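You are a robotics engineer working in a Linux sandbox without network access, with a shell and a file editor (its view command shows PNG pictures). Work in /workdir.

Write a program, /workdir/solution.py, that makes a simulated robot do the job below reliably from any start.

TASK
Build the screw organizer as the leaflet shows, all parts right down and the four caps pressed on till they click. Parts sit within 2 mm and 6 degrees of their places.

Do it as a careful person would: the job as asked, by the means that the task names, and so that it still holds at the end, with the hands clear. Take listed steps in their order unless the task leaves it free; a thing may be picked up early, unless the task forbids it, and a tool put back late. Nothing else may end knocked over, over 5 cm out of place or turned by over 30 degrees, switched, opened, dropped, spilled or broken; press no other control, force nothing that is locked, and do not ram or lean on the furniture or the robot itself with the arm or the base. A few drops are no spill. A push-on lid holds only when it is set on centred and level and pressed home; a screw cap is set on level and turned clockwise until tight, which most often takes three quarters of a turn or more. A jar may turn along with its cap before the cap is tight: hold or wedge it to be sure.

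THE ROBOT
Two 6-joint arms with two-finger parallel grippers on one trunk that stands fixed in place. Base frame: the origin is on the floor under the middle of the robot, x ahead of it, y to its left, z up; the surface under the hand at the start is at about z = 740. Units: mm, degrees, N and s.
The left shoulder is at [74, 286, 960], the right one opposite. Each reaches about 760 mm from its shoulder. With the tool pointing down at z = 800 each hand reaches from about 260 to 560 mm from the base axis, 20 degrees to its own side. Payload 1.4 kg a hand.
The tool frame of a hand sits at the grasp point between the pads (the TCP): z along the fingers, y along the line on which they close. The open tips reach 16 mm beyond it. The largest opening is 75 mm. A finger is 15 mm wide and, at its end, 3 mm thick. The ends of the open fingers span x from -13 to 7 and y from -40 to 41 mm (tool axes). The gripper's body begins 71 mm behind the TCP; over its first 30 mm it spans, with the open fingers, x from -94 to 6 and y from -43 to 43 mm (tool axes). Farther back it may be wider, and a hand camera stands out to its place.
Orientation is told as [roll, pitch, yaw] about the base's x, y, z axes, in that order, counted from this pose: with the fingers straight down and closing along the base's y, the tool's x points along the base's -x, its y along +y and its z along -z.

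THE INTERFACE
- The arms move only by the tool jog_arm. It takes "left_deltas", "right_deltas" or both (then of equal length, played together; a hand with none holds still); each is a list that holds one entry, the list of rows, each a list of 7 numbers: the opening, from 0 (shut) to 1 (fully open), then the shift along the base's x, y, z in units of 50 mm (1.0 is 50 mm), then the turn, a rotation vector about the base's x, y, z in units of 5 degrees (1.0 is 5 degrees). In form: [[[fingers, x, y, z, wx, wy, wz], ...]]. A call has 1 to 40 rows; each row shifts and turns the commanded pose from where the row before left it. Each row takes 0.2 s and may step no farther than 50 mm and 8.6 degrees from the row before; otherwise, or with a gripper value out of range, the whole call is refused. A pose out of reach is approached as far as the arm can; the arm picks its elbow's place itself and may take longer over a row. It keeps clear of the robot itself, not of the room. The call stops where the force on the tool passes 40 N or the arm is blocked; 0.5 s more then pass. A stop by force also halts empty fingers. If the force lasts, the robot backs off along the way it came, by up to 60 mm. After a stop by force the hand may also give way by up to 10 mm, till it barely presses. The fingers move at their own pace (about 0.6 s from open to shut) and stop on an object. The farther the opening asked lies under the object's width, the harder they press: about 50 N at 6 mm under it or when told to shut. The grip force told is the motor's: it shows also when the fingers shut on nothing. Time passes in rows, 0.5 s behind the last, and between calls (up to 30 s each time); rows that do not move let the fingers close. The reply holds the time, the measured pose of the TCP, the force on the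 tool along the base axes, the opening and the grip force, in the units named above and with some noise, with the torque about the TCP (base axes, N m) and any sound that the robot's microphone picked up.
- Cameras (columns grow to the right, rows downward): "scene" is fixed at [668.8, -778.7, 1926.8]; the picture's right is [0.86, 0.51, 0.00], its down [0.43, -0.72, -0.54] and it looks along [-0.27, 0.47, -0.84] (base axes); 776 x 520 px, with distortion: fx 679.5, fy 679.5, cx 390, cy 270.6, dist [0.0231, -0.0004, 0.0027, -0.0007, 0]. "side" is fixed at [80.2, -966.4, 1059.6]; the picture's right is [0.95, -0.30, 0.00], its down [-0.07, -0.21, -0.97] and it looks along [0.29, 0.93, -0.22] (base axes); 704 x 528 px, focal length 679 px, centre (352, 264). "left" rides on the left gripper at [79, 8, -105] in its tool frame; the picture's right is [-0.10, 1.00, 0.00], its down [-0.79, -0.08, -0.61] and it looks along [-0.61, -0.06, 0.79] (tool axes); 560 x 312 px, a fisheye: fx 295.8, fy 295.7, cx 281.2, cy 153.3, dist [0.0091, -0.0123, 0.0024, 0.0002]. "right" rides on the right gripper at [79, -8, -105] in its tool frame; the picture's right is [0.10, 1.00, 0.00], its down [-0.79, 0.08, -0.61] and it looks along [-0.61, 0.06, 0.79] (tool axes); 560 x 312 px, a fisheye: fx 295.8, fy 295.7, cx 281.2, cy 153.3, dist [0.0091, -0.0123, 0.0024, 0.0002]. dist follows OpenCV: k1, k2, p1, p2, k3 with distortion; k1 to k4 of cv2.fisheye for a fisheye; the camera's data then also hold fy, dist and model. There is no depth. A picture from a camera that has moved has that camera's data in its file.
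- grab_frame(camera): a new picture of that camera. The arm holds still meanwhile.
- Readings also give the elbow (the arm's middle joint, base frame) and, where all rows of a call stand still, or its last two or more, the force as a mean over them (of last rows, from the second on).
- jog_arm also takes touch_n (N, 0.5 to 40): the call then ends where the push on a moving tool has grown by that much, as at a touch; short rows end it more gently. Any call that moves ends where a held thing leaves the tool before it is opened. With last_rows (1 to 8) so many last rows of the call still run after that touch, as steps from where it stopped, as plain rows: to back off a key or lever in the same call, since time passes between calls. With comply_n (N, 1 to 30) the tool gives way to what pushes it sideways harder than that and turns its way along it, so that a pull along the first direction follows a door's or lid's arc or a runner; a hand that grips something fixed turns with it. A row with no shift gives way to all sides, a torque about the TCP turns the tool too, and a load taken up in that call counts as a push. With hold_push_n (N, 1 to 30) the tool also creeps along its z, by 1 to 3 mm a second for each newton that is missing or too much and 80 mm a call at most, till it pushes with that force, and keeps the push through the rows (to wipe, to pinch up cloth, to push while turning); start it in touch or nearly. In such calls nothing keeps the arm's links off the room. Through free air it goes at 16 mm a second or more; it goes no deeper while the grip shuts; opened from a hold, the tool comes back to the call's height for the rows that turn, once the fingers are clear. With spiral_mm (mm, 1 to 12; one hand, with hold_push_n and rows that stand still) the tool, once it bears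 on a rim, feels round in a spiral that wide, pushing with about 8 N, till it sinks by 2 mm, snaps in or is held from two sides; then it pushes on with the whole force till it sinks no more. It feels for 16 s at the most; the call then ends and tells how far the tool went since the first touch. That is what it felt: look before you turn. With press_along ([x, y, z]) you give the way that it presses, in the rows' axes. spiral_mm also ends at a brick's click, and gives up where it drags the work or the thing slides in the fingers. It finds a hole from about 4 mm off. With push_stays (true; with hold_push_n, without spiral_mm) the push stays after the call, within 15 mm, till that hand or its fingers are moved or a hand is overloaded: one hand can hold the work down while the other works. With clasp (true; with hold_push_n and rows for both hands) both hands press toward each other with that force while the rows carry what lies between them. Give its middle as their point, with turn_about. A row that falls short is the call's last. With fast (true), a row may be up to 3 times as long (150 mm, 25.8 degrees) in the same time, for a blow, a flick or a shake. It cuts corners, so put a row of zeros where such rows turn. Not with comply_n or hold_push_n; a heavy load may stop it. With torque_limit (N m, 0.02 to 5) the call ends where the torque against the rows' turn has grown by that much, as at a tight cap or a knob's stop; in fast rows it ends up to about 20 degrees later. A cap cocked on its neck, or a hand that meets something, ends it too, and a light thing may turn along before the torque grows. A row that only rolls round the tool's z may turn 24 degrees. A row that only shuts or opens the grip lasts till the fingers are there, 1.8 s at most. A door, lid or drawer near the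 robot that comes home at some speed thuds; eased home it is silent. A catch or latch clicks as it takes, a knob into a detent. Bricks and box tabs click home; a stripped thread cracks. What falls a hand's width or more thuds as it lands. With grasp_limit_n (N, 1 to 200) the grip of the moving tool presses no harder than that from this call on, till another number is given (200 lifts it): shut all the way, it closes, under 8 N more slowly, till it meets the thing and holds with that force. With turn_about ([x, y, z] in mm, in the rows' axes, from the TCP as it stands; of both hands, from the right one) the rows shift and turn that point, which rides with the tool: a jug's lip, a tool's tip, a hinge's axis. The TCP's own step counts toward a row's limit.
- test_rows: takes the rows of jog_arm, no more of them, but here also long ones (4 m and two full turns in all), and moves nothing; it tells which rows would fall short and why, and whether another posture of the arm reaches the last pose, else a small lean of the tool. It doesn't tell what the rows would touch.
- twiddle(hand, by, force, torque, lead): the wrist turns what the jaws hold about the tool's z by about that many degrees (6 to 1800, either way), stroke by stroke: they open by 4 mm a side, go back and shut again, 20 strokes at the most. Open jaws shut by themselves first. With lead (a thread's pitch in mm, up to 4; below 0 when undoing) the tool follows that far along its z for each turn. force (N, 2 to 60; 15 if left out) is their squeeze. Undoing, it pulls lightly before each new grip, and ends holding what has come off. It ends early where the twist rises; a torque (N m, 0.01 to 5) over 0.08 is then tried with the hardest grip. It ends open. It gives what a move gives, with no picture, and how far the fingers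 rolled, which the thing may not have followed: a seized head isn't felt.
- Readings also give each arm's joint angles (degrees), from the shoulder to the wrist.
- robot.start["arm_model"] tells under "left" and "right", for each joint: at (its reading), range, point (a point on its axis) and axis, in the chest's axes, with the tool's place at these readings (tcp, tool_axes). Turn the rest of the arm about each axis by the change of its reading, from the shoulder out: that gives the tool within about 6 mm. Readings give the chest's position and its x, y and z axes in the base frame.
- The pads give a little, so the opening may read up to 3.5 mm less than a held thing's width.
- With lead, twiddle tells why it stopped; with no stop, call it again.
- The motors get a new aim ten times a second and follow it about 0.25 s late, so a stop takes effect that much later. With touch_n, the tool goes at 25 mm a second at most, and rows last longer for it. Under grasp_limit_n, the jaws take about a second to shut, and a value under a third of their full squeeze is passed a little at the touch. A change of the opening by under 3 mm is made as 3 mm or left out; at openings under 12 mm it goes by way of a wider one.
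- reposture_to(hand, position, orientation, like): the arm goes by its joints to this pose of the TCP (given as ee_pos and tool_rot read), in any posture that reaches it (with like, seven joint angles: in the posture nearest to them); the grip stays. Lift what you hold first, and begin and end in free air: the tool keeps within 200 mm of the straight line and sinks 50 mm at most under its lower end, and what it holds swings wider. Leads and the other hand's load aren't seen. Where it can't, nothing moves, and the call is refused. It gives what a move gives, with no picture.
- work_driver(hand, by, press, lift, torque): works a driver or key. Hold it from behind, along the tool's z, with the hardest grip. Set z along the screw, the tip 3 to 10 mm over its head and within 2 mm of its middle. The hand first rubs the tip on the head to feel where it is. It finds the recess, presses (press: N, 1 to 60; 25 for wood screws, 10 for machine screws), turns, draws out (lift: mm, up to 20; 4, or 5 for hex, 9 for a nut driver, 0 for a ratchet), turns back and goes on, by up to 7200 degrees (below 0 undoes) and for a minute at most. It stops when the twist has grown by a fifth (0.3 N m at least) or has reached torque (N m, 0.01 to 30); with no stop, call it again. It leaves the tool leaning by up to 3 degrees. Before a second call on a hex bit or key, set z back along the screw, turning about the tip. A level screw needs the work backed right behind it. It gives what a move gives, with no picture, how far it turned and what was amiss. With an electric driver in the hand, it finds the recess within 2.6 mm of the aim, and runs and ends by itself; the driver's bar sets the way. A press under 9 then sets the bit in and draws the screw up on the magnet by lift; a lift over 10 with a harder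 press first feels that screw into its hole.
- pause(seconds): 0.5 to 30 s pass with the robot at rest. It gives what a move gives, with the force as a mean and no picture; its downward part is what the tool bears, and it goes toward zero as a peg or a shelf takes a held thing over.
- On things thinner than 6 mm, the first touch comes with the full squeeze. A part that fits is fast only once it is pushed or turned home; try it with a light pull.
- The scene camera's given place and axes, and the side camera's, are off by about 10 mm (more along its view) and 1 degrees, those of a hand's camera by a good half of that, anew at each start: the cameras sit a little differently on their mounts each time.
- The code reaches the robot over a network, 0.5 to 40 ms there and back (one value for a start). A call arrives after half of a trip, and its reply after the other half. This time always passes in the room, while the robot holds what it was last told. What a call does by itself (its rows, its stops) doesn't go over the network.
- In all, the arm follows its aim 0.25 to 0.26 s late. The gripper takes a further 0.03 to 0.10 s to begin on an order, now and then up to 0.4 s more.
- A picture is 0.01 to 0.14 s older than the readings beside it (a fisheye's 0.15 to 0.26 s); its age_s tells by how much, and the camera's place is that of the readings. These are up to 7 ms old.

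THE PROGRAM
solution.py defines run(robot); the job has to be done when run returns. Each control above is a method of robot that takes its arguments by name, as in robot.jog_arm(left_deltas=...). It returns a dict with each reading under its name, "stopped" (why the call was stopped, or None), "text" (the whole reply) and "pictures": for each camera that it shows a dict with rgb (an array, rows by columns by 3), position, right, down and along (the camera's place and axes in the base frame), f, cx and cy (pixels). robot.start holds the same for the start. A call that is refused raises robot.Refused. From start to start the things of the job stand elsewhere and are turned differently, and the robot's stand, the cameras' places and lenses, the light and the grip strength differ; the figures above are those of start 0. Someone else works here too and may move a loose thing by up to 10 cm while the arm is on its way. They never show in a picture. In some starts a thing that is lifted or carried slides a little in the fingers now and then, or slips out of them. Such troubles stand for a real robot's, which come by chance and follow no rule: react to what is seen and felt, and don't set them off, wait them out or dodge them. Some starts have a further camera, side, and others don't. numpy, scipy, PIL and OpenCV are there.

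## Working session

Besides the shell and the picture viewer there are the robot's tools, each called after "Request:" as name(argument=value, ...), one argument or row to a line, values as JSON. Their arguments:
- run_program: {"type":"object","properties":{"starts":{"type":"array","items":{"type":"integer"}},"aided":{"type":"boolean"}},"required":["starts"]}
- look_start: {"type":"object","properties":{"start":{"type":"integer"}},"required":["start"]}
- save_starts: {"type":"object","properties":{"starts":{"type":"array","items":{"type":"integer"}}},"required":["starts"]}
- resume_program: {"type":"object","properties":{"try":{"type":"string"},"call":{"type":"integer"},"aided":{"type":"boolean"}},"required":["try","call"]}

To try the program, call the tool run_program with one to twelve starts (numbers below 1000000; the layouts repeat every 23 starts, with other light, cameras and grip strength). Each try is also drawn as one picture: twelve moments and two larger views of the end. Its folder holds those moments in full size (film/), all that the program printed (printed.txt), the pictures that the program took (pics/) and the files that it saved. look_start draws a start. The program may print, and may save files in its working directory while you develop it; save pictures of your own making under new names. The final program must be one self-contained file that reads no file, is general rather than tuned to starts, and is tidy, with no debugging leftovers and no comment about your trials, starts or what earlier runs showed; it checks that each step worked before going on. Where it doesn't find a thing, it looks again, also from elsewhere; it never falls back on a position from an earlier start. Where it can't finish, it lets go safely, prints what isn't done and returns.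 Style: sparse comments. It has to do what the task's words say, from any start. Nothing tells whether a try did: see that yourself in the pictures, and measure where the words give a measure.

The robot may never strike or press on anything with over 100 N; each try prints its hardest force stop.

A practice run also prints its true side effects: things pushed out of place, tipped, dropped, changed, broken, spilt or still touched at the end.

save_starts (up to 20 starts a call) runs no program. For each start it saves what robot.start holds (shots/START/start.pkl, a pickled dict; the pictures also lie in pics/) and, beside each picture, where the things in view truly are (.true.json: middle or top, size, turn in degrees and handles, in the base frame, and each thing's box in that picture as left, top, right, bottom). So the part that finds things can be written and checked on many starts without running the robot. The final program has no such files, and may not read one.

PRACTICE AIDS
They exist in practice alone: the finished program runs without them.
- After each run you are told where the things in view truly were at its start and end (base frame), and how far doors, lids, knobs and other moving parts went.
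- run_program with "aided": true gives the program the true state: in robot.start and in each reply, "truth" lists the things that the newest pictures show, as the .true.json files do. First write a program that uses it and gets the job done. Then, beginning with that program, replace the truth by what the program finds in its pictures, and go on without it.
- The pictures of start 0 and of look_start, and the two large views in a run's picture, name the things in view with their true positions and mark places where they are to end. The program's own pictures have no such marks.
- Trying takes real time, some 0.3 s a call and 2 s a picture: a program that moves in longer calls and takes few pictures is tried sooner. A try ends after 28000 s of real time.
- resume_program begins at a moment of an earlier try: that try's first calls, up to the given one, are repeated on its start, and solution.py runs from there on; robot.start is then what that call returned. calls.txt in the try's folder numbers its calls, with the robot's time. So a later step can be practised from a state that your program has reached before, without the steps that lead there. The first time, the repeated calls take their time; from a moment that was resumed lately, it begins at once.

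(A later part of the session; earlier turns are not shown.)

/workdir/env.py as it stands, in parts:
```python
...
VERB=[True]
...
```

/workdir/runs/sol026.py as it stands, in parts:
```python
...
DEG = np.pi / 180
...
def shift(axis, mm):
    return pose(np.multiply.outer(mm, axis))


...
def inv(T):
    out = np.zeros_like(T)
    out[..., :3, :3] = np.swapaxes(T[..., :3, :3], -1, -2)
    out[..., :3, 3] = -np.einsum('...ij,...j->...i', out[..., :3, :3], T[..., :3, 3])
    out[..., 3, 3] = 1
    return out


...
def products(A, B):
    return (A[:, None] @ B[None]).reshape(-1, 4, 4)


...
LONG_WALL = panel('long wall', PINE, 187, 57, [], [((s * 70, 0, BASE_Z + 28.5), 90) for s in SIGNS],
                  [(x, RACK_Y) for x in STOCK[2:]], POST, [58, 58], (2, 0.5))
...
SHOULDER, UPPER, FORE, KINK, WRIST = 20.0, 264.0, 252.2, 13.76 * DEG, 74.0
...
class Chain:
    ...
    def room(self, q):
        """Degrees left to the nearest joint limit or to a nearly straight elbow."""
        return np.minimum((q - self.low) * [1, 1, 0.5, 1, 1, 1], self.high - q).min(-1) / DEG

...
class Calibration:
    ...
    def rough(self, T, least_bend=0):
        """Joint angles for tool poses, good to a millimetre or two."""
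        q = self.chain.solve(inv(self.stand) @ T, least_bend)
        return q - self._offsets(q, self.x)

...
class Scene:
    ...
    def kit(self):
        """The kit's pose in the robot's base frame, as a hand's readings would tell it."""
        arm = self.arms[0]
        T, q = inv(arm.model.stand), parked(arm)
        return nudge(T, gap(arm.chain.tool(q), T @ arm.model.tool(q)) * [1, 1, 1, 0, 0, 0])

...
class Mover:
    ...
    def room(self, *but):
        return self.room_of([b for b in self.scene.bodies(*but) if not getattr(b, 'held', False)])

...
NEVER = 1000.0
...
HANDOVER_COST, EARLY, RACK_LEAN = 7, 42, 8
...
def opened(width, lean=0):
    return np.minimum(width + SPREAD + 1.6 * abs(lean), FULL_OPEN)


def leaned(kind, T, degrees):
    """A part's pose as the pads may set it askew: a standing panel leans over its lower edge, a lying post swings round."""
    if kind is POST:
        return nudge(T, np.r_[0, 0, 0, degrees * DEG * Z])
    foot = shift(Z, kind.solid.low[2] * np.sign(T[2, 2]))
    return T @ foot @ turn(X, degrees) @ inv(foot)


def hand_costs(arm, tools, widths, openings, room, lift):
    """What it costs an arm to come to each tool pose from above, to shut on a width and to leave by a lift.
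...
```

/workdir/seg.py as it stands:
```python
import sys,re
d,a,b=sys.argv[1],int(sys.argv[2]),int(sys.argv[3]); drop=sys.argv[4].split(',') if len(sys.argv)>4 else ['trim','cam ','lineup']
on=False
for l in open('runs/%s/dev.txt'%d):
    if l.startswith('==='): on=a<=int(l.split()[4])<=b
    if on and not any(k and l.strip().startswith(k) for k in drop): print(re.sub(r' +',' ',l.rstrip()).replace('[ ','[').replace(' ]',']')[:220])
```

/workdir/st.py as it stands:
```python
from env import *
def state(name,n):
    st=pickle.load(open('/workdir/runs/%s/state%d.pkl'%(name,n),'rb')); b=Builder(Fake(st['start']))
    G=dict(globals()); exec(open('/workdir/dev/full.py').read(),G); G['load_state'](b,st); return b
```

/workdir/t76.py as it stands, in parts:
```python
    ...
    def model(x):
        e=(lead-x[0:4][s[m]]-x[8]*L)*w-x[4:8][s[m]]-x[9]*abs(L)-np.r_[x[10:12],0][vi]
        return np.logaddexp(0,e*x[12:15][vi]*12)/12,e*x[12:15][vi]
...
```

```bash
cd /workdir && python seg.py 026_start158 755 755 'trim,cam ,travel,line ' | cut -c1-200 | head -64; python seg.py 026_start148 473 473 'trim,cam ,travel,line ' | cut -c1-200 | tail -36
```

```text
=== step 6 call 755 t 1005.2 real 3506 cpu 191
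kit [-0.02 0.01 0. -0. 0. -0.01] q 0.84 n 800
 LOCATE home [0.18 0.22 -0.06 -0.15 0.03 -0.72] q 0.82 n 89 s 108 free [0.57 0.06 -0.15 -0.17 -0.3 -0.53] q 0.82 n 87 s 108
 RIVAL (np.float64(0.2913182404190816), np.float64(0.2836888709183704)) -5.213622807293106 89.0
 LOCATE home [0.28 0.19 0.02 -0.07 0. -0.05] q 0.81 n 87 s 106 free [0.38 0.6 0.25 -0.02 -0.2 0.3] q 0.81 n 87 s 107
 RIVAL (np.float64(0.4121728524537438), np.float64(0.3099448896757214)) 1.213805817422994 87.0
holds long wall 11.0 [('right', [5.0, -0.0, 16.0], [0.28, 0.0, -0.96])]
 watcher [1.2 1.36 1.59] 25 own 2.46
 regrip [-0.32 0.67 0.52 0.78 -0.25 0.38] q 0.73 n 122 grip [7.37 -0.21 -1.91 -0.18 -1.78 -0.21]
 bundle [0.74 0.76 0.38] [7.89 -0.35 -1.39 -0.24 -1.78 -0.22] [0.03 0.18 -0.04 -0.23 0.02 -0.21] [-0.14 -0.02 -0.03 -0.03 -0.23 -0.38]
 lineup [1.98 43.22 0.82 18.93 17.35 16.59 -0.32 0.42 0.29]
 bundle [0.63 0.74 0.11] [7.69 -0.27 -2.08 -0.54 -2.07 -0.18] [-0.05 0.21 -0.05 -0.29 -0.04 -0.29] [-0.21 -0.08 -0.03 0.1 -0.26 -0.07]
 lineup [-2.83 -1.88 -1.1 -3.4 -0.48 -1.18 -0.29 -0.1 -0.27]
 bundle [0.68 0.72 0.12] [7.62 -0.2 -2.21 -0.2 -2.01 -0.3] [-0.05 0.18 -0.05 -0.21 -0.06 -0.3] [-0.16 -0.12 -0.03 0.14 -0.2 -0.12]
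 lineup [-0.18 -2.59 -0.11 -1.11 -0.39 0.39 0.32 0.07 -0.08]
 bundle [0.7 0.76 0.12] [7.6 -0.11 -1.25 -0.52 -1.89 -0.6] [-0.09 0.2 -0.06 -0.31 -0.08 -0.29] [-0.2 0. -0.03 -0.01 -0.25 -0.11]
 lineup [1.48 -2.53 0.57 1.78 -0.98 -0.78 0.08 -0.02 0.33]
 bundle [0.66 0.76 0.12] [7.21 -0.17 -0.69 -0.7 -1.83 -0.42] [-0.06 0.18 -0.06 -0.26 -0.04 -0.34] [-0.2 0. -0.03 -0. -0.25 -0.08]
 lineup [0.64 0.78 0.26 -1.58 -1. -1.09 -0.04 0.06 -0.23]
 bundle [0.71 0.76 0.12] [7.15 0.03 -1.04 -0.91 -1.76 -0.61] [-0.81 -0.12 -0.13 0.14 -0.95 -0.24] [-0.26 0.05 -0.04 -0.07 -0.32 -0.11]
 DIP long wall 0 0 felt 4.7 seen 4.4 [0.93 -0.46 -4.38] [0. 0.]
 watcher [0.87 1.11 1.18 1.29] 40 own 2.7
 regrip [-0.13 -0.83 -1.4 1.41 0.15 0.25] q 0.77 n 128 grip [6.51 -0.35 -2.97 0.5 -1.61 -0.39]
 bundle [0.77 0.74 0.76] [6.92 -0.35 -2.58 0.45 -1.6 -0.41] [-0.94 0.15 -0.05 -0.04 -1.23 -1.43] [-0.52 -0.02 -0. -0.01 0.5 -2.46]
 lineup [1.17 10.63 2.93 20.04 1.13 1.32 0.06 1.36 -0.27]
 bundle [0.74 0.73 0.75] [6.44 -0.31 -2.52 0.55 -1.57 -0.27] [1.27 -0.71 0.13 0.94 1.58 -0.36] [-0.51 -0.01 0.06 -0.01 0.6 -2.28]
 lineup [0.17 3.07 0.49 -1.97 0.54 0.21 -0.14 0.19 -0.45]
 bundle [0.77 0.7 0.75] [6.36 -0.25 -2.49 0.72 -1.62 -0.32] [1.52 -0.97 0.16 1.15 1.9 -0.34] [-0.58 -0. 0.05 0.01 0.42 -2.73]
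 lineup [-0.16 2.06 -0.31 1.13 0.62 -0.17 -0.33 0.17 -0.11]
 bundle [0.76 0.7 0.75] [6.48 -0.36 -2.3 0.73 -1.56 -0.28] [1.43 -1.07 0.14 1.28 1.73 -0.43] [-0.55 -0.04 0.05 0.05 0.46 -2.72]
 lineup [-0.06 2.03 -0.08 1.21 0.59 -0.09 -0.28 0.18 -0.11]
 bundle [0.76 0.71 0.76] [6.44 -0.24 -2.38 0.78 -1.49 -0.25] [1.77 -1.16 0.16 1.34 2.18 -0.37] [-0.49 -0.14 0.05 0.17 0.27 -2.67]
 lineup [-0.03 1.37 -0.02 -0.38 0.49 -0.05 -0.23 0.17 -0.13]
 bundle [0.75 0.7 0.75] [6.48 -0.2 -2.38 0.71 -1.27 -0.24] [1.77 -0.91 0.17 1.03 2.2 -0.68] [-0.17 -0.08 0.08 0.06 -0.02 -1.17]
 DIP long wall 1 0 felt -3.3 seen -3.9 [0.25 -0.64 3.95] [0. 0.]
 bundle [0.74 0.72 0.75] [6.89 -0.32 -2.55 0.59 -1.39 -0.28] [1.55 -0.14 -0.03 0.21 1.88 -0.16] [-0.48 -0.14 0.05 0.14 0.48 -2.82]
 DIP long wall 1 0 felt -3.5 seen -4.1 [1.62 -0.45 4.07] [0. 0.]
 lineup [0.67 1.54 1.67 2.51 -0.26 -0.07 0.07 0.19 -0.08]
 bundle [0.74 0.72 0.74] [7.87 -0.33 -2.3 0.24 -0.95 -0.28] [1.2 -0.69 0. 0.95 1.44 -0.97] [-0.54 -0.08 0.05 0.09 0.42 -2.58]
 lineup [0.91 1.85 2.26 0.71 -0.55 -0.18 0.15 0.03 -0.24]
 bundle [0.72 0.72 0.76] [7.92 -0.21 -2.51 0.39 -1.18 -0.29] [1.06 -1. 0.17 1.15 1.32 -0.2] [-0.5 -0.14 0.04 0.19 0.5 -2.8]
 lineup [0.09 2.94 0.34 3.64 0.21 -1.02 -0.51 0.1 -0.05]
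 bundle [0.74 0.72 0.77] [7.31 -0.35 -2.19 0.68 -1.63 -0.21] [1.13 -1.05 0.21 1.16 1.38 -0.24] [-0.53 -0.11 0.03 0.15 0.47 -3.01]
 lineup [-0.38 3.1 -0.75 1.37 0.55 -1.67 -0.91 0.26 -0.07]
 bundle [0.74 0.7 0.76] [7.12 -0.17 -2.36 0.51 -1.43 -0.2] [1.24 -1.19 0.23 1.36 1.51 -0.45] [-0.48 -0.13 0.01 0.13 0.29 -2.56]
 lineup [-0.26 2.49 -0.47 -0.79 0.38 -1.39 -0.72 0.08 -0.16]
 bundle [0.73 0.69 0.76] [7.08 -0.42 -3.18 0.06 -1.17 -0.19] [1.14 -1.03 0.23 1.15 1.4 -0.56] [-0.48 -0.11 0.04 0.13 0.5 -2.71]
 lineup [-0.06 2.66 -0.11 0.82 0.71 0.71 0. -0.23 -0.31]
 bundle [0.76 0.69 0.77] [6.78 -0.36 -2.99 0.52 -1.6 -0.22] [1.46 -1.1 0.25 1.21 1.78 -0.43] [-0.5 -0.11 0.04 0.13 0.48 -2.81]
 bundle [0.75 0.7 0.76] [6.78 -0.23 -2.94 0.61 -1.59 -0.22] [1.48 -1.02 0.17 1.22 1.92 -0.29] [-0.5 -0.11 0.02 0.15 0.48 -2.72]
 DIP long wall 1 1 felt -3.4 seen -3.7 [-0.64 0.04 3.74] [-0.04 0.1]
 bundle [0.76 0.71 0.75] [6.9 -0.31 -2.78 0.74 -1.6 -0.22] [1.21 -0.15 -0.06 0.29 1.58 -0.17] [-0.47 -0.13 0.03 0.14 0.6 -2.6]
 DIP long wall 1 1 felt -3.9 seen -4.0 [0.84 0.78 4.] [-0.04 0.1]
 lineup [0.39 2.81 0.95 8.25 0.02 0.25 0.08 0.4 0.06]
 bundle [0.75 0.73 0.76] [6.92 -0.32 -2.61 0.8 -1.66 -0.2] [1.12 -0.69 0.08 0.91 1.4 -0.45] [-0.49 -0.08 0.03 0.11 0.45 -2.98]
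 lineup [-0.1 2.87 -0.22 5.67 -0.22 -0.63 -0.18 0.38 -0.01]
 bundle [0.75 0.72 0.77] [7.19 -0.32 -2.73 0.69 -1.76 -0.19] [1.26 -0.61 0.01 0.81 1.64 -0.25] [-0.51 -0.11 0.03 0.13 0.44 -2.96]
 lineup [0.01 2.23 0.09 3.34 -0.01 -0.57 -0.23 0.2 -0.04]
 bundle [0.74 0.71 0.75] [7.25 -0.41 -2.55 0.81 -1.93 -0.15] [1.21 -0.56 -0.03 0.8 1.53 -0.2] [-0.24 -0.08 0.07 0.05 0.16 -1.56]
 lineup [0.01 2.76 0.12 3.33 0.22 -0.68 -0.37 0.31 -0.07]
 bundle [0.77 0.72 0.76] [7.14 -0.28 -2.72 0.58 -1.61 -0.19] [1.32 -0.57 -0. 0.79 1.65 -0.35] [-0.52 -0.17 0.05 0.18 0.3 -2.84]
 lineup [0.03 1.88 0.13 -0.46 -0.09 -0.53 -0.18 0.14 -0.21]
 bundle [0.76 0.72 0.75] [6.87 -0.27 -2.7 0.67 -1.75 -0.18] [1.33 -0.42 0.02 0.62 1.64 -0.43] [-0.54 -0.18 0.05 0.24 0.4 -3.14]
 DIP long wall 1 2 felt -2.7 seen -2.4 [-0.15 -0.45 2.41] [-0.04 0.1]
 closed 5.0 6.0 [0.06 0. 0.54 0. 0.03 0.]
 regrip [0.01 0.27 0.24 0.05 0.21 -0.07] q 0.76 n 131 grip [0.07 0.27 0.78 0.05 0.24 -0.07]
holds long wall 11.3 [('left', [-14.0, -0.0, -27.0], [0.38, 0.0, 0.93]), ('right', [10.0, 0.0, 26.0], [0.26, -0.0, -0.97])]
 meet [2.8 2.34 -0.84 -0.71 0.42 -0.9] q 0.64 n 65
 meet [-0.03 0.16 -0.23 -0.27 -0.13 -0.] q 0.68 n 79
 closed 5.0 6.0 [0.06 0. 0.74 -0. 0.01 0.]
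 regrip [-0.39 -0.13 0.06 -0.07 -0.74 -0.26] q 0.61 n 40 grip [-0.33 -0.13 0.79 -0.07 -0.73 -0.26]
holds long wall -1.4 [('right', [10.0, 0.0, 27.0], [0.27, -0.0, -0.96])]
 watcher [1.08 1.24] 15 own 2.38
 regrip [-3.98 0.06 2.89 0.08 -1.59 -0.05] q 0.62 n 105 grip [-4.31 -0.07 3.68 0.01 -2.32 -0.31]
 bundle [0.62 0.67 0.72] [-3.3 -0.18 4.42 0.02 -2.2 -0.31] [0.27 -0.01 -0.14 -0.03 0.42 0.3] [0.09 -0.11 0.12 -0.13 -0.07 -0.02]
 lineup [-4.23 34.52 -1.6 12.03 12.81 9.98 -1.16 0.32 0.01]
 bundle [0.66 0.64 0.7] [-3.59 -0.1 2.8 0.05 -1.66 -0.26] [0.29 -0.15 -0.25 0.14 0.44 -0.14] [-0. -0.07 0.18 -0.21 -0.21 0.15]
 lineup [-0.83 -0.26 -0.34 2.03 1.12 1.21 0.04 -0.35 0.24]
 bundle [0.66 0.63 0.71] [-3.65 -0.16 2.78 0.19 -1.74 -0.14] [0.4 -0.24 -0.19 0.21 0.52 -0.03] [-0.17 -0.02 0.22 -0.05 -0.28 0.01]
 lineup [-0.92 1.32 -0.37 1.14 0.84 0.81 -0.01 -0.21 0.07]
 bundle [0.76 0.57 0.72] [-3.32 -0.2 3.1 0.16 -1.73 -0.1] [-0.59 -0.05 -0.09 0.01 -0.77 0.1] [-0.22 -0.08 0.14 -0.1 -0.11 -0.22]
 DIP long wall 0 0 felt 6.3 seen 6.4 [-0.55 0.37 -6.41] [0. 0.]
 watcher [0.8 0.93 1.06 1.17] 40 own 2.29
 regrip [-2.32 0.22 -0.28 -0.89 -1.29 0.12] q 0.76 n 119 grip [-6.32 -0.01 2.31 -0.72 -3.02 0.04]
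 bundle [0.75 0.66 0.81] [-5.48 -0.29 3.27 -0.88 -3. 0.05] [-0.52 0.07 -0.08 -0.01 -0.78 -0.13] [0.04 -0.08 0.01 -0.24 -0.13 -0.22]
 lineup [-0.49 7.69 -1.05 6.8 0.39 -1.58 -0.81 0.07 -0.42]
 bundle [0.79 0.68 0.78] [-5.33 -0.13 3.28 -0.76 -3. -0.02] [1.5 0.31 0.07 -0.43 1.93 -0.06] [0.07 -0.14 -0.08 -0.28 -0.15 -0.14]
 lineup [-0.04 1.47 0.03 0.87 0.46 -0.99 -0.58 -0.56 -0.02]
 bundle [0.73 0.73 0.8] [-5.55 -0.01 3.15 -0.86 -2.96 0.02] [1.09 0.16 -0.04 -0.19 1.41 -0.4] [0.08 -0.13 -0.05 -0.35 -0.14 -0.14]
 DIP long wall 1 0 felt 1.1 seen 0.8 [-0.05 0.61 -0.76] [0. 0.]
 bundle [0.76 0.74 0.8] [-5.22 -0.16 2.91 -1.01 -3.08 0.07] [0.81 0.63 -0.16 -0.73 1.02 -0.25] [0.1 -0.1 -0.04 -0.26 -0.24 -0.31]
 DIP long wall 1 0 felt 1.8 seen 1.5 [0.05 0.86 -1.49] [0. 0.]
 bundle [0.72 0.72 0.76] [-4.45 -0.19 2.18 -0.67 -0.07 0.08] [0.22 0.32 -0.1 -0.37 0.07 -1.05] [0.4 1.8 0.01 -3.68 0.37 0.35]
 LOWER seen 47.9
 bundle [0.78 0.67 0.78] [-4.83 -0.12 2.7 -0.86 -0.07 -0.03] [0.22 0.15 -0.11 -0.1 0.07 -0.19] [0.22 0.45 0.03 -1.31 0.14 0.34]
 LOWER seen 54.4
 bundle [0.81 0.74 0.78] [-4.47 -0.14 3.71 -0.67 0.96 -0.18] [0.19 0.08 -0.07 -0.08 0.2 -0.38] [0.51 0.46 -0.01 -1.33 0.61 -0.1]
 LOWER seen 52.9
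TROUBLE the long wall jams between the posts
kit [0.02 -0.18 0. -0. 0. 0.01] q 0.78 n 693
```

```bash
cd /workdir && cat env.py | head -40; cat build.py; cat dev/full.py; grep -n "LEAST_BEND\|def squared" -A0 src/*.py
```

```text
import os; os.environ['OMP_NUM_THREADS']='1'; os.environ['OPENBLAS_NUM_THREADS']='1'
import time,glob,sys
from tools import *
for f in sorted(glob.glob('/workdir/src/*.py')): exec(compile(open(f).read(),f,'exec'))
np.set_printoptions(precision=2,suppress=True,linewidth=170)
def kitc(s):
    t=truth(s); w=[o['centre'] for o in t if 'wall' in o['name'] or 'divider' in o['name']]
    C={0:(395,-120),9:(395,30),14:(395,30),17:(395,-20),2:(445,30),8:(445,30),3:(445,-70),6:(445,-70),11:(445,-20),13:(445,-20),21:(445,-120),7:(545,-220),10:(545,-220),20:(545,-220),22:(545,-120)}
    return np.array(C.get(s%23,(495,30)),float)
def kitT(s): return pose([*kitc(s),740])
def overlay(v,B,k=2,others=[],im=None):
    if im is None: im=cv2.resize(np.clip(v.smooth*1.3,0,255).astype(np.uint8),None,fx=k,fy=k,interpolation=cv2.INTER_CUBIC)
    o=Outline(v,B,others,v.eye,2,1.5)
    t,w=o.match(np.zeros(6),0.8)
    for u,ww in zip(o.pixels,w):
        cv2.circle(im,tuple(np.round(((u+.5)*k-.5)*16).astype(int)),8,(0,255,0) if ww>.5 else (255,0,255),-1,cv2.LINE_AA,4)
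    return im
def rp(f):
    p=json.load(open(f[:-4]+'.json')); p['rgb']=cv2.imread(f)[...,::-1].copy(); return p
class Fake:
    Refused=RuntimeError
    def __init__(s,start): s.start=start
class Replay:
    Refused=RuntimeError
    def __init__(s,folder,check=True):
        s.start,s.calls=load_calls(folder); s.n=0; s.t=0
    def __getattr__(s,name):
        def call(**kw):
            n,k,r=s.calls[s.n]; s.n+=1
            assert n==name,(n,name,s.n)
            if isinstance(r,Exception): raise r
            r=dict(r); s.t=r.get('time_s',s.t)
            if r.get('pictures'): r['pictures']={k:{**p,'rgb':cv2.imdecode(p['rgb'],1)} for k,p in r['pictures'].items()}
            return r
        return call
VERB=[True]
def note(*a):
    if VERB[0]: print(*a)
SOLIDS={k.name:k.solid for k in ORDER}; SOLIDS.update({'F%d'%s:FINGER_SEEN[s] for s in SIGNS}); SOLIDS['P']=PALM; SOLIDS.update({'L%d'%i:s for i,s in enumerate(LINKS)})
KINDS={k.name:k for k in ORDER}
import sys,glob
src=''.join(open(f).read() for f in sorted(glob.glob('/workdir/src/*.py')))
opts=dict(RESUME=None,STEPS=60,MINUTES=70,PLANS={})
for extra in sys.argv[1:]:
    if ':' in extra:
        k,v=extra.split(':')
        for s in k.split(','): opts['PLANS'][int(s)]=v
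    elif '=' in extra: k,v=extra.split('='); opts[k]=int(v) if v.isdigit() else '/workdir/runs/'+v
    else: src+='\n\n'+open(f'/workdir/dev/{extra}.py').read()
src+='\n'+''.join(f'{k}={v!r}\n' for k,v in opts.items())
open('/workdir/solution.py','w').write(src)
compile(src,'solution.py','exec'); print(len(src.splitlines()),'lines')
import os, traceback
def save_state(b, robot, name):
    sc=b.scene
    def site(s,kind):
        return None if s is None else [k for k,t in enumerate(kind.sites+kind.stores) if t is s][0]
    st=dict(parts=[(p.T,site(p.site,p.kind),p.held,p.fails,p.certain,p.home,p.clicks_before) for p in sc.parts],mounts=sc.mounts,slid=sc.slid,start=robot.start,
            job=None if b.part is None else (sc.parts.index(b.part),site(b.site,b.part.kind)),
            arms=[(dict(x=a.model.x,P=a.model.P,kit=a.model.kit),{k:v for k,v in vars(a).items() if k not in('robot','chain','lens','model','part','other')},
                   None if a.part is None else sc.parts.index(a.part)) for a in sc.arms], n=robot.n,more=(b.hauls,b.done_before))
    pickle.dump(st,open(name,'wb'))
def load_state(b, st):
    sc=b.scene; sc.mounts=st['mounts']; sc.slid=st['slid']; b.hauls,b.done_before=st.get('more',(0,0))
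    for p,(T,k,p.held,p.fails,p.certain,p.home,p.clicks_before) in zip(sc.parts,st['parts']):
        p.T=T; p.site=None if k is None else (p.kind.sites+p.kind.stores)[k]
    if st['job']: b.part=sc.parts[st['job'][0]]; b.site=(b.part.kind.sites+b.part.kind.stores)[st['job'][1]]
    for a,(m,d,k) in zip(sc.arms,st['arms']):
        vars(a.model).update(m); vars(a).update(d); a.part=None if k is None else sc.parts[k]
def run(robot):
    robot=Logged(robot); st=None
    if RESUME:
        st=pickle.load(open(RESUME,'rb')); robot.start=st['start']; robot.n=st['n']
    b=Builder(robot); t0=_time.time(); robot.deadline=t0+60*MINUTES
    seq=PLANS.get(int(os.getcwd().split('start')[-1].split('_')[0])) if 'start' in os.getcwd() else globals().get('SEQ')
    if seq:
        full=b.open_sites; seq=[(ORDER['plxwsc'.index(g[0])],[int(c) for c in g[1:]]) for g in seq.split()]
        def staged(kind):
            for k,idx in seq:
                left=[s for s in full(k) if any(s is k.sites[i] for i in idx)]
                if left: return left if k is kind else []
            return []
        b.open_sites=staged
    def mark(word):
        save_state(b,robot,'state%d.pkl'%robot.n)
        note('===',word,sum(p.home for p in b.scene.parts),'call',robot.n,'t',getattr(robot,'t',0),'real %.0f cpu %.0f'%(_time.time()-t0,_time.process_time()))
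    step=b.step
    def logged_step():
        mark('step'); return step()
    b.step=logged_step
    try:
        if st: load_state(b,st)
        b.build(); b.withdraw()
    except TimeUp: note('time is up')
    except Exception: note(traceback.format_exc()); print(traceback.format_exc()[-300:])
    finally:
        mark('end'); print('home',sum(p.home for p in b.scene.parts)); robot.dump()
src/g_room.py:6:LEAST_BEND, SHOULDER_X = 20 * DEG, 130
--
src/g_room.py:84:            return arm.model.rough(shift(Z, mm) @ arm.model.tool(q), LEAST_BEND)
--
src/g_room.py:147:        q = arm.model.rough(shift(way, np.arange(least, least + 100, 5)) @ T, LEAST_BEND)
--
src/g_room.py:154:        self.make_way(arm, arm.model.rough(nudge(end, np.outer(np.linspace(0, 1, 5), gap(start, end))), LEAST_BEND))
--
src/h_plan.py:36:    q, raised = arm.model.rough(tools[i]), arm.model.rough(shift(Z, lift) @ tools[i], LEAST_BEND)
--
src/k_handle.py:13:def squared(grip, planned):
--
src/m_insert.py:107:        q = np.vstack([arm.model.rough(self.tool_for(np.array(poses)), LEAST_BEND), arm.q])
```

```bash
cd /workdir && cat src/k_handle.py
```

```text
# ---------------------------------------------------------------- taking, passing and letting go

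GIVE = 4


def upward(tool):
    """The most upward way in the plane of the pads."""
    return unit(Z - tool[:3, 1] * tool[2, 1])


def squared(grip, planned):
    """A part's pose in the tool frame as the pads allow it: slid and turned between them, but not leaning."""
    return nudge(np.eye(4), gap(grip @ inv(planned), np.eye(4)) * [1, 0, 1, 0, 1, 0]) @ planned


def refit(solid, T, pivot, cov, views, others, tries=1):
    """Fits a part whose doubt is told about a pivot pose, with a wider doubt if the first fit is poor."""
    local, best = inv(pivot) @ T, None
    near = min(norm(T[:3, 3] - view.eye) / view.f[0] for view in views)
    for scale in 9 ** np.arange(tries):
        mm = np.sqrt(scale * (np.diag(cov)[:3].max() + np.diag(cov)[3:].max() * solid.radius ** 2))
        fit = fit_bodies(lambda U: [Body(solid, U @ local)], pivot, cov * scale, views, others, *stages_for(0.7 * mm / near))
        fit.T = fit.T @ local
        if best is None or fit.score > best.score + 0.05 * best.count:
            best = fit
        if best.quality > 0.6:
            break
    return best


class Handler:
    """Picks parts up, passes them from hand to hand and lets them go."""

    def __init__(self, scene, mover):
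        self.scene, self.mover = scene, mover

    def sight(self, arm, part, mm, degrees):
        """Refines a resting part's pose by the hand's own camera."""
        views, lean = self.scene.shoot(arm), 0.6 if levelled(part.T, 5) is not None else degrees
        fit = refit(part.solid, part.T, part.T, spread((mm, mm, 0.5), (lean, lean, degrees)), views, self.scene.bodies(part), 2)
        note('  sight', gap(fit.T, part.T) / np.repeat([1, DEG], 3), 'q %.2f n %d' % (fit.quality, fit.count))
        if fit.quality > 0.45:
            part.T = fit.T
        elif fit.count > 20:
            part.certain = False
            raise Trouble(f'the {part.kind.name} is not where it was')

    def regrip(self, arm, views, mm, degrees):
        """Refines how the part lies between the pads; it may also have swung round between them."""
        part, others = arm.part, self.scene.bodies(arm.part)
        T, cov = arm.tool @ squared(arm.grip, arm.planned), spread((mm, 0.4, mm), (0.5, degrees, 0.5), arm.tool)
        fit = refit(part.solid, T, arm.tool, cov, views, others, 3)
        for angle in (-15, 15, -30, 30) * bool(fit.quality < 0.55):
            swung = refit(part.solid, nudge(T, np.r_[0, 0, 0, arm.tool[:3, 1] * angle * DEG]), arm.tool, 4 * cov, views, others, 2)
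            fit = swung if swung.score > fit.score + 10 + 0.1 * fit.count else fit
        note('  regrip', gap(inv(arm.tool) @ fit.T, arm.grip) / np.repeat([1, DEG], 3), 'q %.2f n %d' % (fit.quality, fit.count), 'grip', gap(inv(arm.tool) @ fit.T, arm.planned) / np.repeat([1, DEG], 3))
        if fit.quality > 0.4 and fit.count > 22:
            arm.grip, part.T = inv(arm.tool) @ fit.T, fit.T

    def close(self, hold, part, seen):
        """Shuts the fingers on a part seen at a pose; the pads square it up."""
        arm, planned = hold.arm, inv(hold.G)
        grip = squared(inv(arm.tool) @ seen, planned)
        arm.set_fingers(0)
        note('  closed', arm.opening, hold.width, gap(grip, planned) / np.repeat([1, DEG], 3))
        if not hold.width - GIVE < arm.opening < hold.width + 2:
            arm.set_fingers(opened(hold.width))
            part.certain = False
            raise Trouble(f'the fingers did not close on the {part.kind.name}')
        arm.part, arm.grip, arm.width, arm.planned, arm.misses, part.held = part, grip, hold.width, planned, 0, True
        arm.take(arm.read)

    def pick(self, hold, part, T):
        """Takes a part by a grasp told for its pose T, which may be a twin of its own or lean a little."""
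        arm, before = hold.arm, part.T
        local, up = inv(part.T) @ T, upward(T @ hold.G)
        arm.asked = opened(hold.width, apart(local, part.kind.twins)[1].min())
        above = inv(part.T) @ self.mover.come(arm, T @ hold.G, up, 30)
        self.sight(arm, part, 2, 3)
        if norm(move(part.T, part.solid.corners) - move(before, part.solid.corners)).max() > 9:
            raise Trouble(f'the {part.kind.name} has shifted')
        part.certain = False
        if apart(arm.tool, part.T @ above)[0] > 4:
            arm.line(part.T @ above)
        arm.reach(shift(up, 10) @ part.T @ local @ hold.G, within=3)
        self.sight(arm, part, 0.7, 1.5)
        arm.reach(part.T @ local @ hold.G, 25)
        self.close(hold, part, part.T @ local)
        self.draw_out(arm, up)
        self.regrip(arm, self.scene.shoot(arm), 1, 2)

    def draw_out(self, arm, up):
        """Lifts a part off its place, with a light pull if it sticks."""
        start, goal = arm.tool, self.mover.clear(arm, arm.tool, up, 20)
        for pull in (5, 9, None):
            if arm.line(goal, 60) or gap(arm.tool, start)[:3] @ up > 16:
                return
            note('  STICKS', gap(arm.tool, start)[:3], arm.force)
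            if pull:
                arm.press(pull * up, arm.tool[:3, 3])
        self.open(arm)
        raise Trouble('a part does not come off its place')

    def hand_over(self, giver, taker, meetings):
        a, b, part = giver.arm, taker.arm, giver.arm.part
        b.asked = opened(taker.width)
        self.mover.park(b)
        for T in meetings:
            if self.mover.try_go(a, a.model.solve(T @ giver.G)):
                self.mover.approach(b, part.T @ taker.G @ shift(Z, -BACK_OFF))
                break
        else:
            raise Trouble('no way to a place where the hands can meet')
        fingers = gripper(inv(a.grip), a.opening, FINGER_SEEN)[:2]
        off = np.eye(4)
        for back, mm, degrees in ((18, 2.5, 1.5), (0, 0.8, 0.7)):
            view, = self.scene.shoot(b)
            view.blockers = b.bodies()
            seen = off @ part.T
            fit = refit(part.solid, seen, seen, spread(mm, degrees), [view], [Body(f.solid, seen @ f.T) for f in fingers], 2)
            note('  meet', gap(fit.T, seen) / np.repeat([1, DEG], 3), 'q %.2f n %d' % (fit.quality, fit.count))
            if fit.quality > 0.4:
                off = fit.T @ inv(part.T)
            b.reach(off @ part.T @ taker.G @ shift(Z, -back), 30)
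        self.close(taker, part, off @ part.T)
        self.open(a)
        part.held = True
        a.line(a.tool @ shift(Z, -BACK_OFF))
        self.regrip(b, self.scene.shoot(b), 1, 2)

    def open(self, arm):
        arm.rest()
        arm.part.held, arm.part.certain, arm.part = False, False, None
        arm.set_fingers(opened(arm.width))

    def put_down(self, arm, tool):
        self.mover.come(arm, tool, Z)
        arm.line(tool, 25, False)
        self.open(arm)
        self.mover.leave(arm, Z)

    def haul(self, arm, tool, mm):
        """Slides the mat along x by one of its holders or rails."""
        arm.asked = HOLDER_OPENING
        self.mover.come(arm, tool, Z, 20)
        self.scene.shoot(arm)
        arm.reach(shift(Z, 14) @ tool, 30, 3)
        arm.reach(tool, 25, 1.5)
        try:
            arm.set_fingers(0)
            note('  haul', gap(arm.tool, tool) / np.repeat([1, DEG], 3), arm.opening)
            arm.drag(np.sign(mm) * HAUL_WAY, abs(mm))
        finally:
            arm.set_fingers(HOLDER_OPENING)
        self.mover.leave(arm, Z)

    def bear_down(self, arm, point, forces):
        """Presses harder step by step, until a part clicks or the hand begins to slide off."""
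        start, clicks = move(inv(arm.tool), point), arm.clicks
        with contextlib.suppress(Stopped):
            for force in forces:
                arm.press(-force * Z, move(arm.tool, start))
                moved = move(arm.tool, start) - point
                note(' BEAR', force, moved, arm.force, arm.clicks > clicks)
                if arm.clicks > clicks or norm(moved[:2]) > 4 + abs(moved[2]) / 2:
                    break
        arm.rest(3)

    def push(self, arm, tool, depth, force):
        """Pushes a part down with the shut fingertips. Gives a picture of it afterwards."""
        arm.asked = 0
        self.mover.come(arm, tool, Z, 20, depth + force)
        self.scene.shoot(arm)
        arm.reach(shift(Z, 5) @ tool, 30)
        arm.line(shift(Z, -depth - 1) @ tool, 25, False)
        self.bear_down(arm, move(arm.tool, TIP * Z), np.linspace(4, force, int(force / 6) + 1))
        self.mover.leave(arm, Z)
        return self.scene.shoot(arm)
```

```bash
cd /workdir && cat > t101.py <<'E'
"""options for the far long wall: per arm and stance, best grasp under a least bend at the rim"""
from st import *
VERB[0]=False
for name,n in [a.split(':') for a in sys.argv[1:]]:
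    b=state('026_start'+name,int(n)); sc=b.scene; kind=LONG_WALL
    print('##',name,'kit',sc.kit[:3,3])
    site=kind.sites[1]; room=b.mover.room(*[p for p in sc.parts if p.kind is kind])
    G,widths,weak=kind.grasps
    for arm in sc.arms:
        for h,lean in [(0,0),(0,2),(0,-2),(0,4),(0,-4),(EARLY,0),(EARLY,3),(EARLY,-3),(EARLY,5),(EARLY,-5)]:
            poses=leaned(kind,shift(Z,h)@site,lean)@kind.twins
            tools=products(poses,G); W=np.tile(widths,4); wk=np.tile(weak,4)
            c=hand_costs(arm,tools,W,opened(W,lean),room,66-h)
            ok=np.flatnonzero(c<NEVER)
            if not len(ok): continue
            bend=(arm.model.rough(shift(Z,66-h)@tools[ok])[:,2]-KINK)/DEG
            out=[]
            for least in (0,30,35,42):
                k=ok[bend>=least]
                if len(k):
                    j=k[np.argmin(c[k]+wk[k])]; t=inv(site)@tools[j]
                    out.append('%4.1f+%.1f b%2.0f x%3.0f z%2.0f t%3.0f'%(c[j],wk[j],bend[list(ok).index(j)],t[0,3],t[2,3]-h,np.degrees(np.arctan2(t[0,2],-t[2,2]))))
            print(arm.hand[0],'%2d %2d'%(h,lean),' | '.join(out))
E
python t101.py 158:553 160:559 153:503 139:407
```

```text
## 158 kit [ 513.55 -225.26  734.95]
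l 42  0  6.8+1.7 b20 x 89 z21 t-83
l 42 -3  4.4+1.7 b26 x 89 z21 t-83
l 42 -5  3.6+1.7 b29 x 89 z21 t-83
r  0 -2  9.3+0.1 b 1 x 12 z20 t 15
r  0 -4  4.4+0.1 b13 x 12 z20 t 15
r 42 -3  6.9+0.5 b13 x-48 z-21 t -0
r 42 -5  3.0+0.0 b23 x  0 z-21 t  0
## 160 kit [ 503.37 -117.29  739.97]
l  0 -2 
l  0 -4  6.7+0.9 b13 x 64 z24 t-53
l 42  0  1.2+0.4 b42 x 42 z22 t-75 |  1.2+0.4 b42 x 42 z22 t-75 |  1.2+0.4 b42 x 42 z22 t-75 |  1.2+0.4 b42 x 42 z22 t-75
l 42  3  1.5+0.4 b38 x 42 z22 t-75 |  1.5+0.4 b38 x 42 z22 t-75 |  1.5+0.4 b38 x 42 z22 t-75 |  1.2+0.9 b42 x 65 z22 t-75
l 42 -3  1.2+0.4 b47 x 42 z22 t-75 |  1.2+0.4 b47 x 42 z22 t-75 |  1.2+0.4 b47 x 42 z22 t-75 |  1.2+0.4 b47 x 42 z22 t-75
l 42  5  1.7+0.7 b37 x 54 z22 t-75 |  1.7+0.7 b37 x 54 z22 t-75 |  1.7+0.7 b37 x 54 z22 t-75 |  1.2+1.5 b42 x 84 z20 t-75
l 42 -5  1.2+0.4 b40 x 41 z23 t-68 |  1.2+0.4 b40 x 41 z23 t-68 |  1.2+0.4 b40 x 41 z23 t-68 |  1.2+0.4 b49 x 42 z22 t-75
r  0  0  5.3+0.8 b 7 x-60 z20 t 45
r  0  2 11.1+0.8 b 0 x-60 z20 t 45
r  0 -2  2.3+0.8 b23 x-60 z20 t 45
r  0 -4  1.2+0.8 b29 x-60 z20 t 38 |  1.4+0.8 b32 x-60 z20 t 45
r 42  0  3.3+0.2 b24 x-28 z25 t 45
r 42 -3  1.3+0.1 b33 x-16 z25 t 38 |  1.3+0.1 b33 x-16 z25 t 38
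r 42 -5  0.9+0.1 b38 x-12 z20 t 30 |  0.9+0.1 b38 x-12 z20 t 30 |  0.9+0.1 b38 x-12 z20 t 30
## 153 kit [486.98  31.52 735.79]
l  0  0  1.9+0.9 b26 x 64 z25 t-45 |  2.7+0.8 b34 x 60 z20 t-53
l  0  2  3.4+0.8 b27 x 60 z20 t-53
l  0 -2  1.3+0.9 b34 x 64 z25 t-45 |  1.3+0.9 b34 x 64 z25 t-45 |  2.6+0.8 b40 x 60 z20 t-53
l  0  4  5.4+0.9 b16 x 64 z24 t-53
l  0 -4  1.0+0.9 b33 x 63 z25 t-38 |  1.0+0.9 b33 x 63 z25 t-38 |  1.2+0.9 b40 x 64 z25 t-45 |  2.6+0.9 b45 x 64 z24 t-53
l 42  0  0.9+0.2 b39 x 28 z25 t-45 |  0.9+0.2 b39 x 28 z25 t-45 |  0.9+0.2 b39 x 28 z25 t-45 |  0.9+0.4 b43 x 41 z24 t-52
l 42  3  1.1+0.4 b41 x 41 z23 t-68 |  1.1+0.4 b41 x 41 z23 t-68 |  1.1+0.4 b41 x 41 z23 t-68 |  1.5+0.4 b50 x 42 z22 t-75
l 42 -3  0.8+0.1 b40 x 16 z25 t-38 |  0.8+0.1 b40 x 16 z25 t-38 |  0.8+0.1 b40 x 16 z25 t-38 |  0.7+0.3 b42 x 36 z20 t-38
l 42  5  1.5+0.4 b36 x 41 z23 t-68 |  1.5+0.4 b36 x 41 z23 t-68 |  1.5+0.4 b36 x 41 z23 t-68 |  1.6+0.4 b46 x 42 z22 t-75
l 42 -5  0.9+0.1 b40 x 12 z20 t-30 |  0.9+0.1 b40 x 12 z20 t-30 |  0.9+0.1 b40 x 12 z20 t-30 |  0.9+0.1 b45 x 16 z25 t-38
r  0  0  7.0+0.8 b12 x-60 z20 t 52
r  0  2 
r  0 -2  3.9+0.9 b24 x-64 z24 t 53
r  0 -4  3.1+0.9 b32 x-64 z24 t 53 |  3.1+0.9 b32 x-64 z24 t 53
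r 42  0  1.2+0.4 b38 x-41 z23 t 68 |  1.2+0.4 b38 x-41 z23 t 68 |  1.2+0.4 b38 x-41 z23 t 68 |  1.4+0.4 b49 x-42 z22 t 75
r 42  3  1.4+0.4 b44 x-42 z22 t 75 |  1.4+0.4 b44 x-42 z22 t 75 |  1.4+0.4 b44 x-42 z22 t 75 |  1.4+0.4 b44 x-42 z22 t 75
r 42 -3  1.0+0.4 b45 x-41 z23 t 68 |  1.0+0.4 b45 x-41 z23 t 68 |  1.0+0.4 b45 x-41 z23 t 68 |  1.0+0.4 b45 x-41 z23 t 68
r 42  5  1.6+0.4 b40 x-42 z22 t 75 |  1.6+0.4 b40 x-42 z22 t 75 |  1.6+0.4 b40 x-42 z22 t 75 |  2.6+1.3 b53 x-78 z21 t 83
r 42 -5  1.0+0.4 b41 x-41 z23 t 60 |  1.0+0.4 b41 x-41 z23 t 60 |  1.0+0.4 b41 x-41 z23 t 60 |  1.0+0.4 b49 x-41 z23 t 68
## 139 kit [495.44  31.97 736.91]
l  0  0  2.1+0.9 b24 x 64 z25 t-45 |  2.8+0.8 b33 x 60 z20 t-53
l  0  2  3.6+0.8 b26 x 60 z20 t-53
l  0 -2  1.3+0.9 b32 x 64 z25 t-45 |  1.3+0.9 b32 x 64 z25 t-45 |  2.7+0.8 b39 x 60 z20 t-53
l  0  4  6.0+0.9 b13 x 64 z24 t-53
l  0 -4  1.1+0.8 b33 x 60 z20 t-38 |  1.1+0.8 b33 x 60 z20 t-38 |  1.2+0.9 b39 x 64 z25 t-45 |  2.6+0.9 b44 x 64 z24 t-53
l 42  0  1.0+0.2 b38 x 28 z25 t-45 |  1.0+0.2 b38 x 28 z25 t-45 |  1.0+0.2 b38 x 28 z25 t-45 |  0.9+0.4 b42 x 41 z24 t-53
l 42  3  1.1+0.4 b40 x 41 z23 t-68 |  1.1+0.4 b40 x 41 z23 t-68 |  1.1+0.4 b40 x 41 z23 t-68 |  1.6+0.4 b49 x 42 z22 t-75
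l 42 -3  0.9+0.1 b39 x 16 z25 t-38 |  0.9+0.1 b39 x 16 z25 t-38 |  0.9+0.1 b39 x 16 z25 t-38 |  0.8+0.2 b45 x 28 z25 t-45
l 42  5  1.6+0.4 b34 x 41 z23 t-68 |  1.6+0.4 b34 x 41 z23 t-68 |  1.7+0.4 b45 x 42 z22 t-75 |  1.7+0.4 b45 x 42 z22 t-75
l 42 -5  0.8+0.2 b41 x 24 z20 t-30 |  0.8+0.2 b41 x 24 z20 t-30 |  0.8+0.2 b41 x 24 z20 t-30 |  0.9+0.1 b44 x 16 z25 t-38
r  0  0  2.9+0.8 b31 x-60 z20 t 52 |  2.9+0.8 b31 x-60 z20 t 52
r  0  2  4.0+0.8 b23 x-60 z20 t 53
r  0 -2  1.8+0.8 b27 x-60 z20 t 45 |  2.8+0.8 b37 x-60 z20 t 53 |  2.8+0.8 b37 x-60 z20 t 53
r  0  4  6.5+0.9 b10 x-64 z24 t 53
r  0 -4  1.3+0.8 b34 x-60 z20 t 45 |  1.3+0.8 b34 x-60 z20 t 45 |  2.7+0.9 b43 x-64 z24 t 53 |  2.7+0.9 b43 x-64 z24 t 53
r 42  0  0.9+0.4 b48 x-41 z23 t 68 |  0.9+0.4 b48 x-41 z23 t 68 |  0.9+0.4 b48 x-41 z23 t 68 |  0.9+0.4 b48 x-41 z23 t 68
r 42  3  1.1+0.4 b42 x-41 z23 t 68 |  1.1+0.4 b42 x-41 z23 t 68 |  1.1+0.4 b42 x-41 z23 t 68 |  1.1+0.4 b42 x-41 z23 t 68
r 42 -3  0.9+0.4 b46 x-41 z23 t 60 |  0.9+0.4 b46 x-41 z23 t 60 |  0.9+0.4 b46 x-41 z23 t 60 |  0.9+0.4 b46 x-41 z23 t 60
r 42  5  1.3+0.4 b38 x-41 z23 t 68 |  1.3+0.4 b38 x-41 z23 t 68 |  1.3+0.4 b38 x-41 z23 t 68 |  1.5+0.4 b50 x-42 z22 t 75
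r 42 -5  0.9+0.3 b42 x-36 z20 t 53 |  0.9+0.3 b42 x-36 z20 t 53 |  0.9+0.3 b42 x-36 z20 t 53 |  0.9+0.4 b50 x-41 z23 t 60
```

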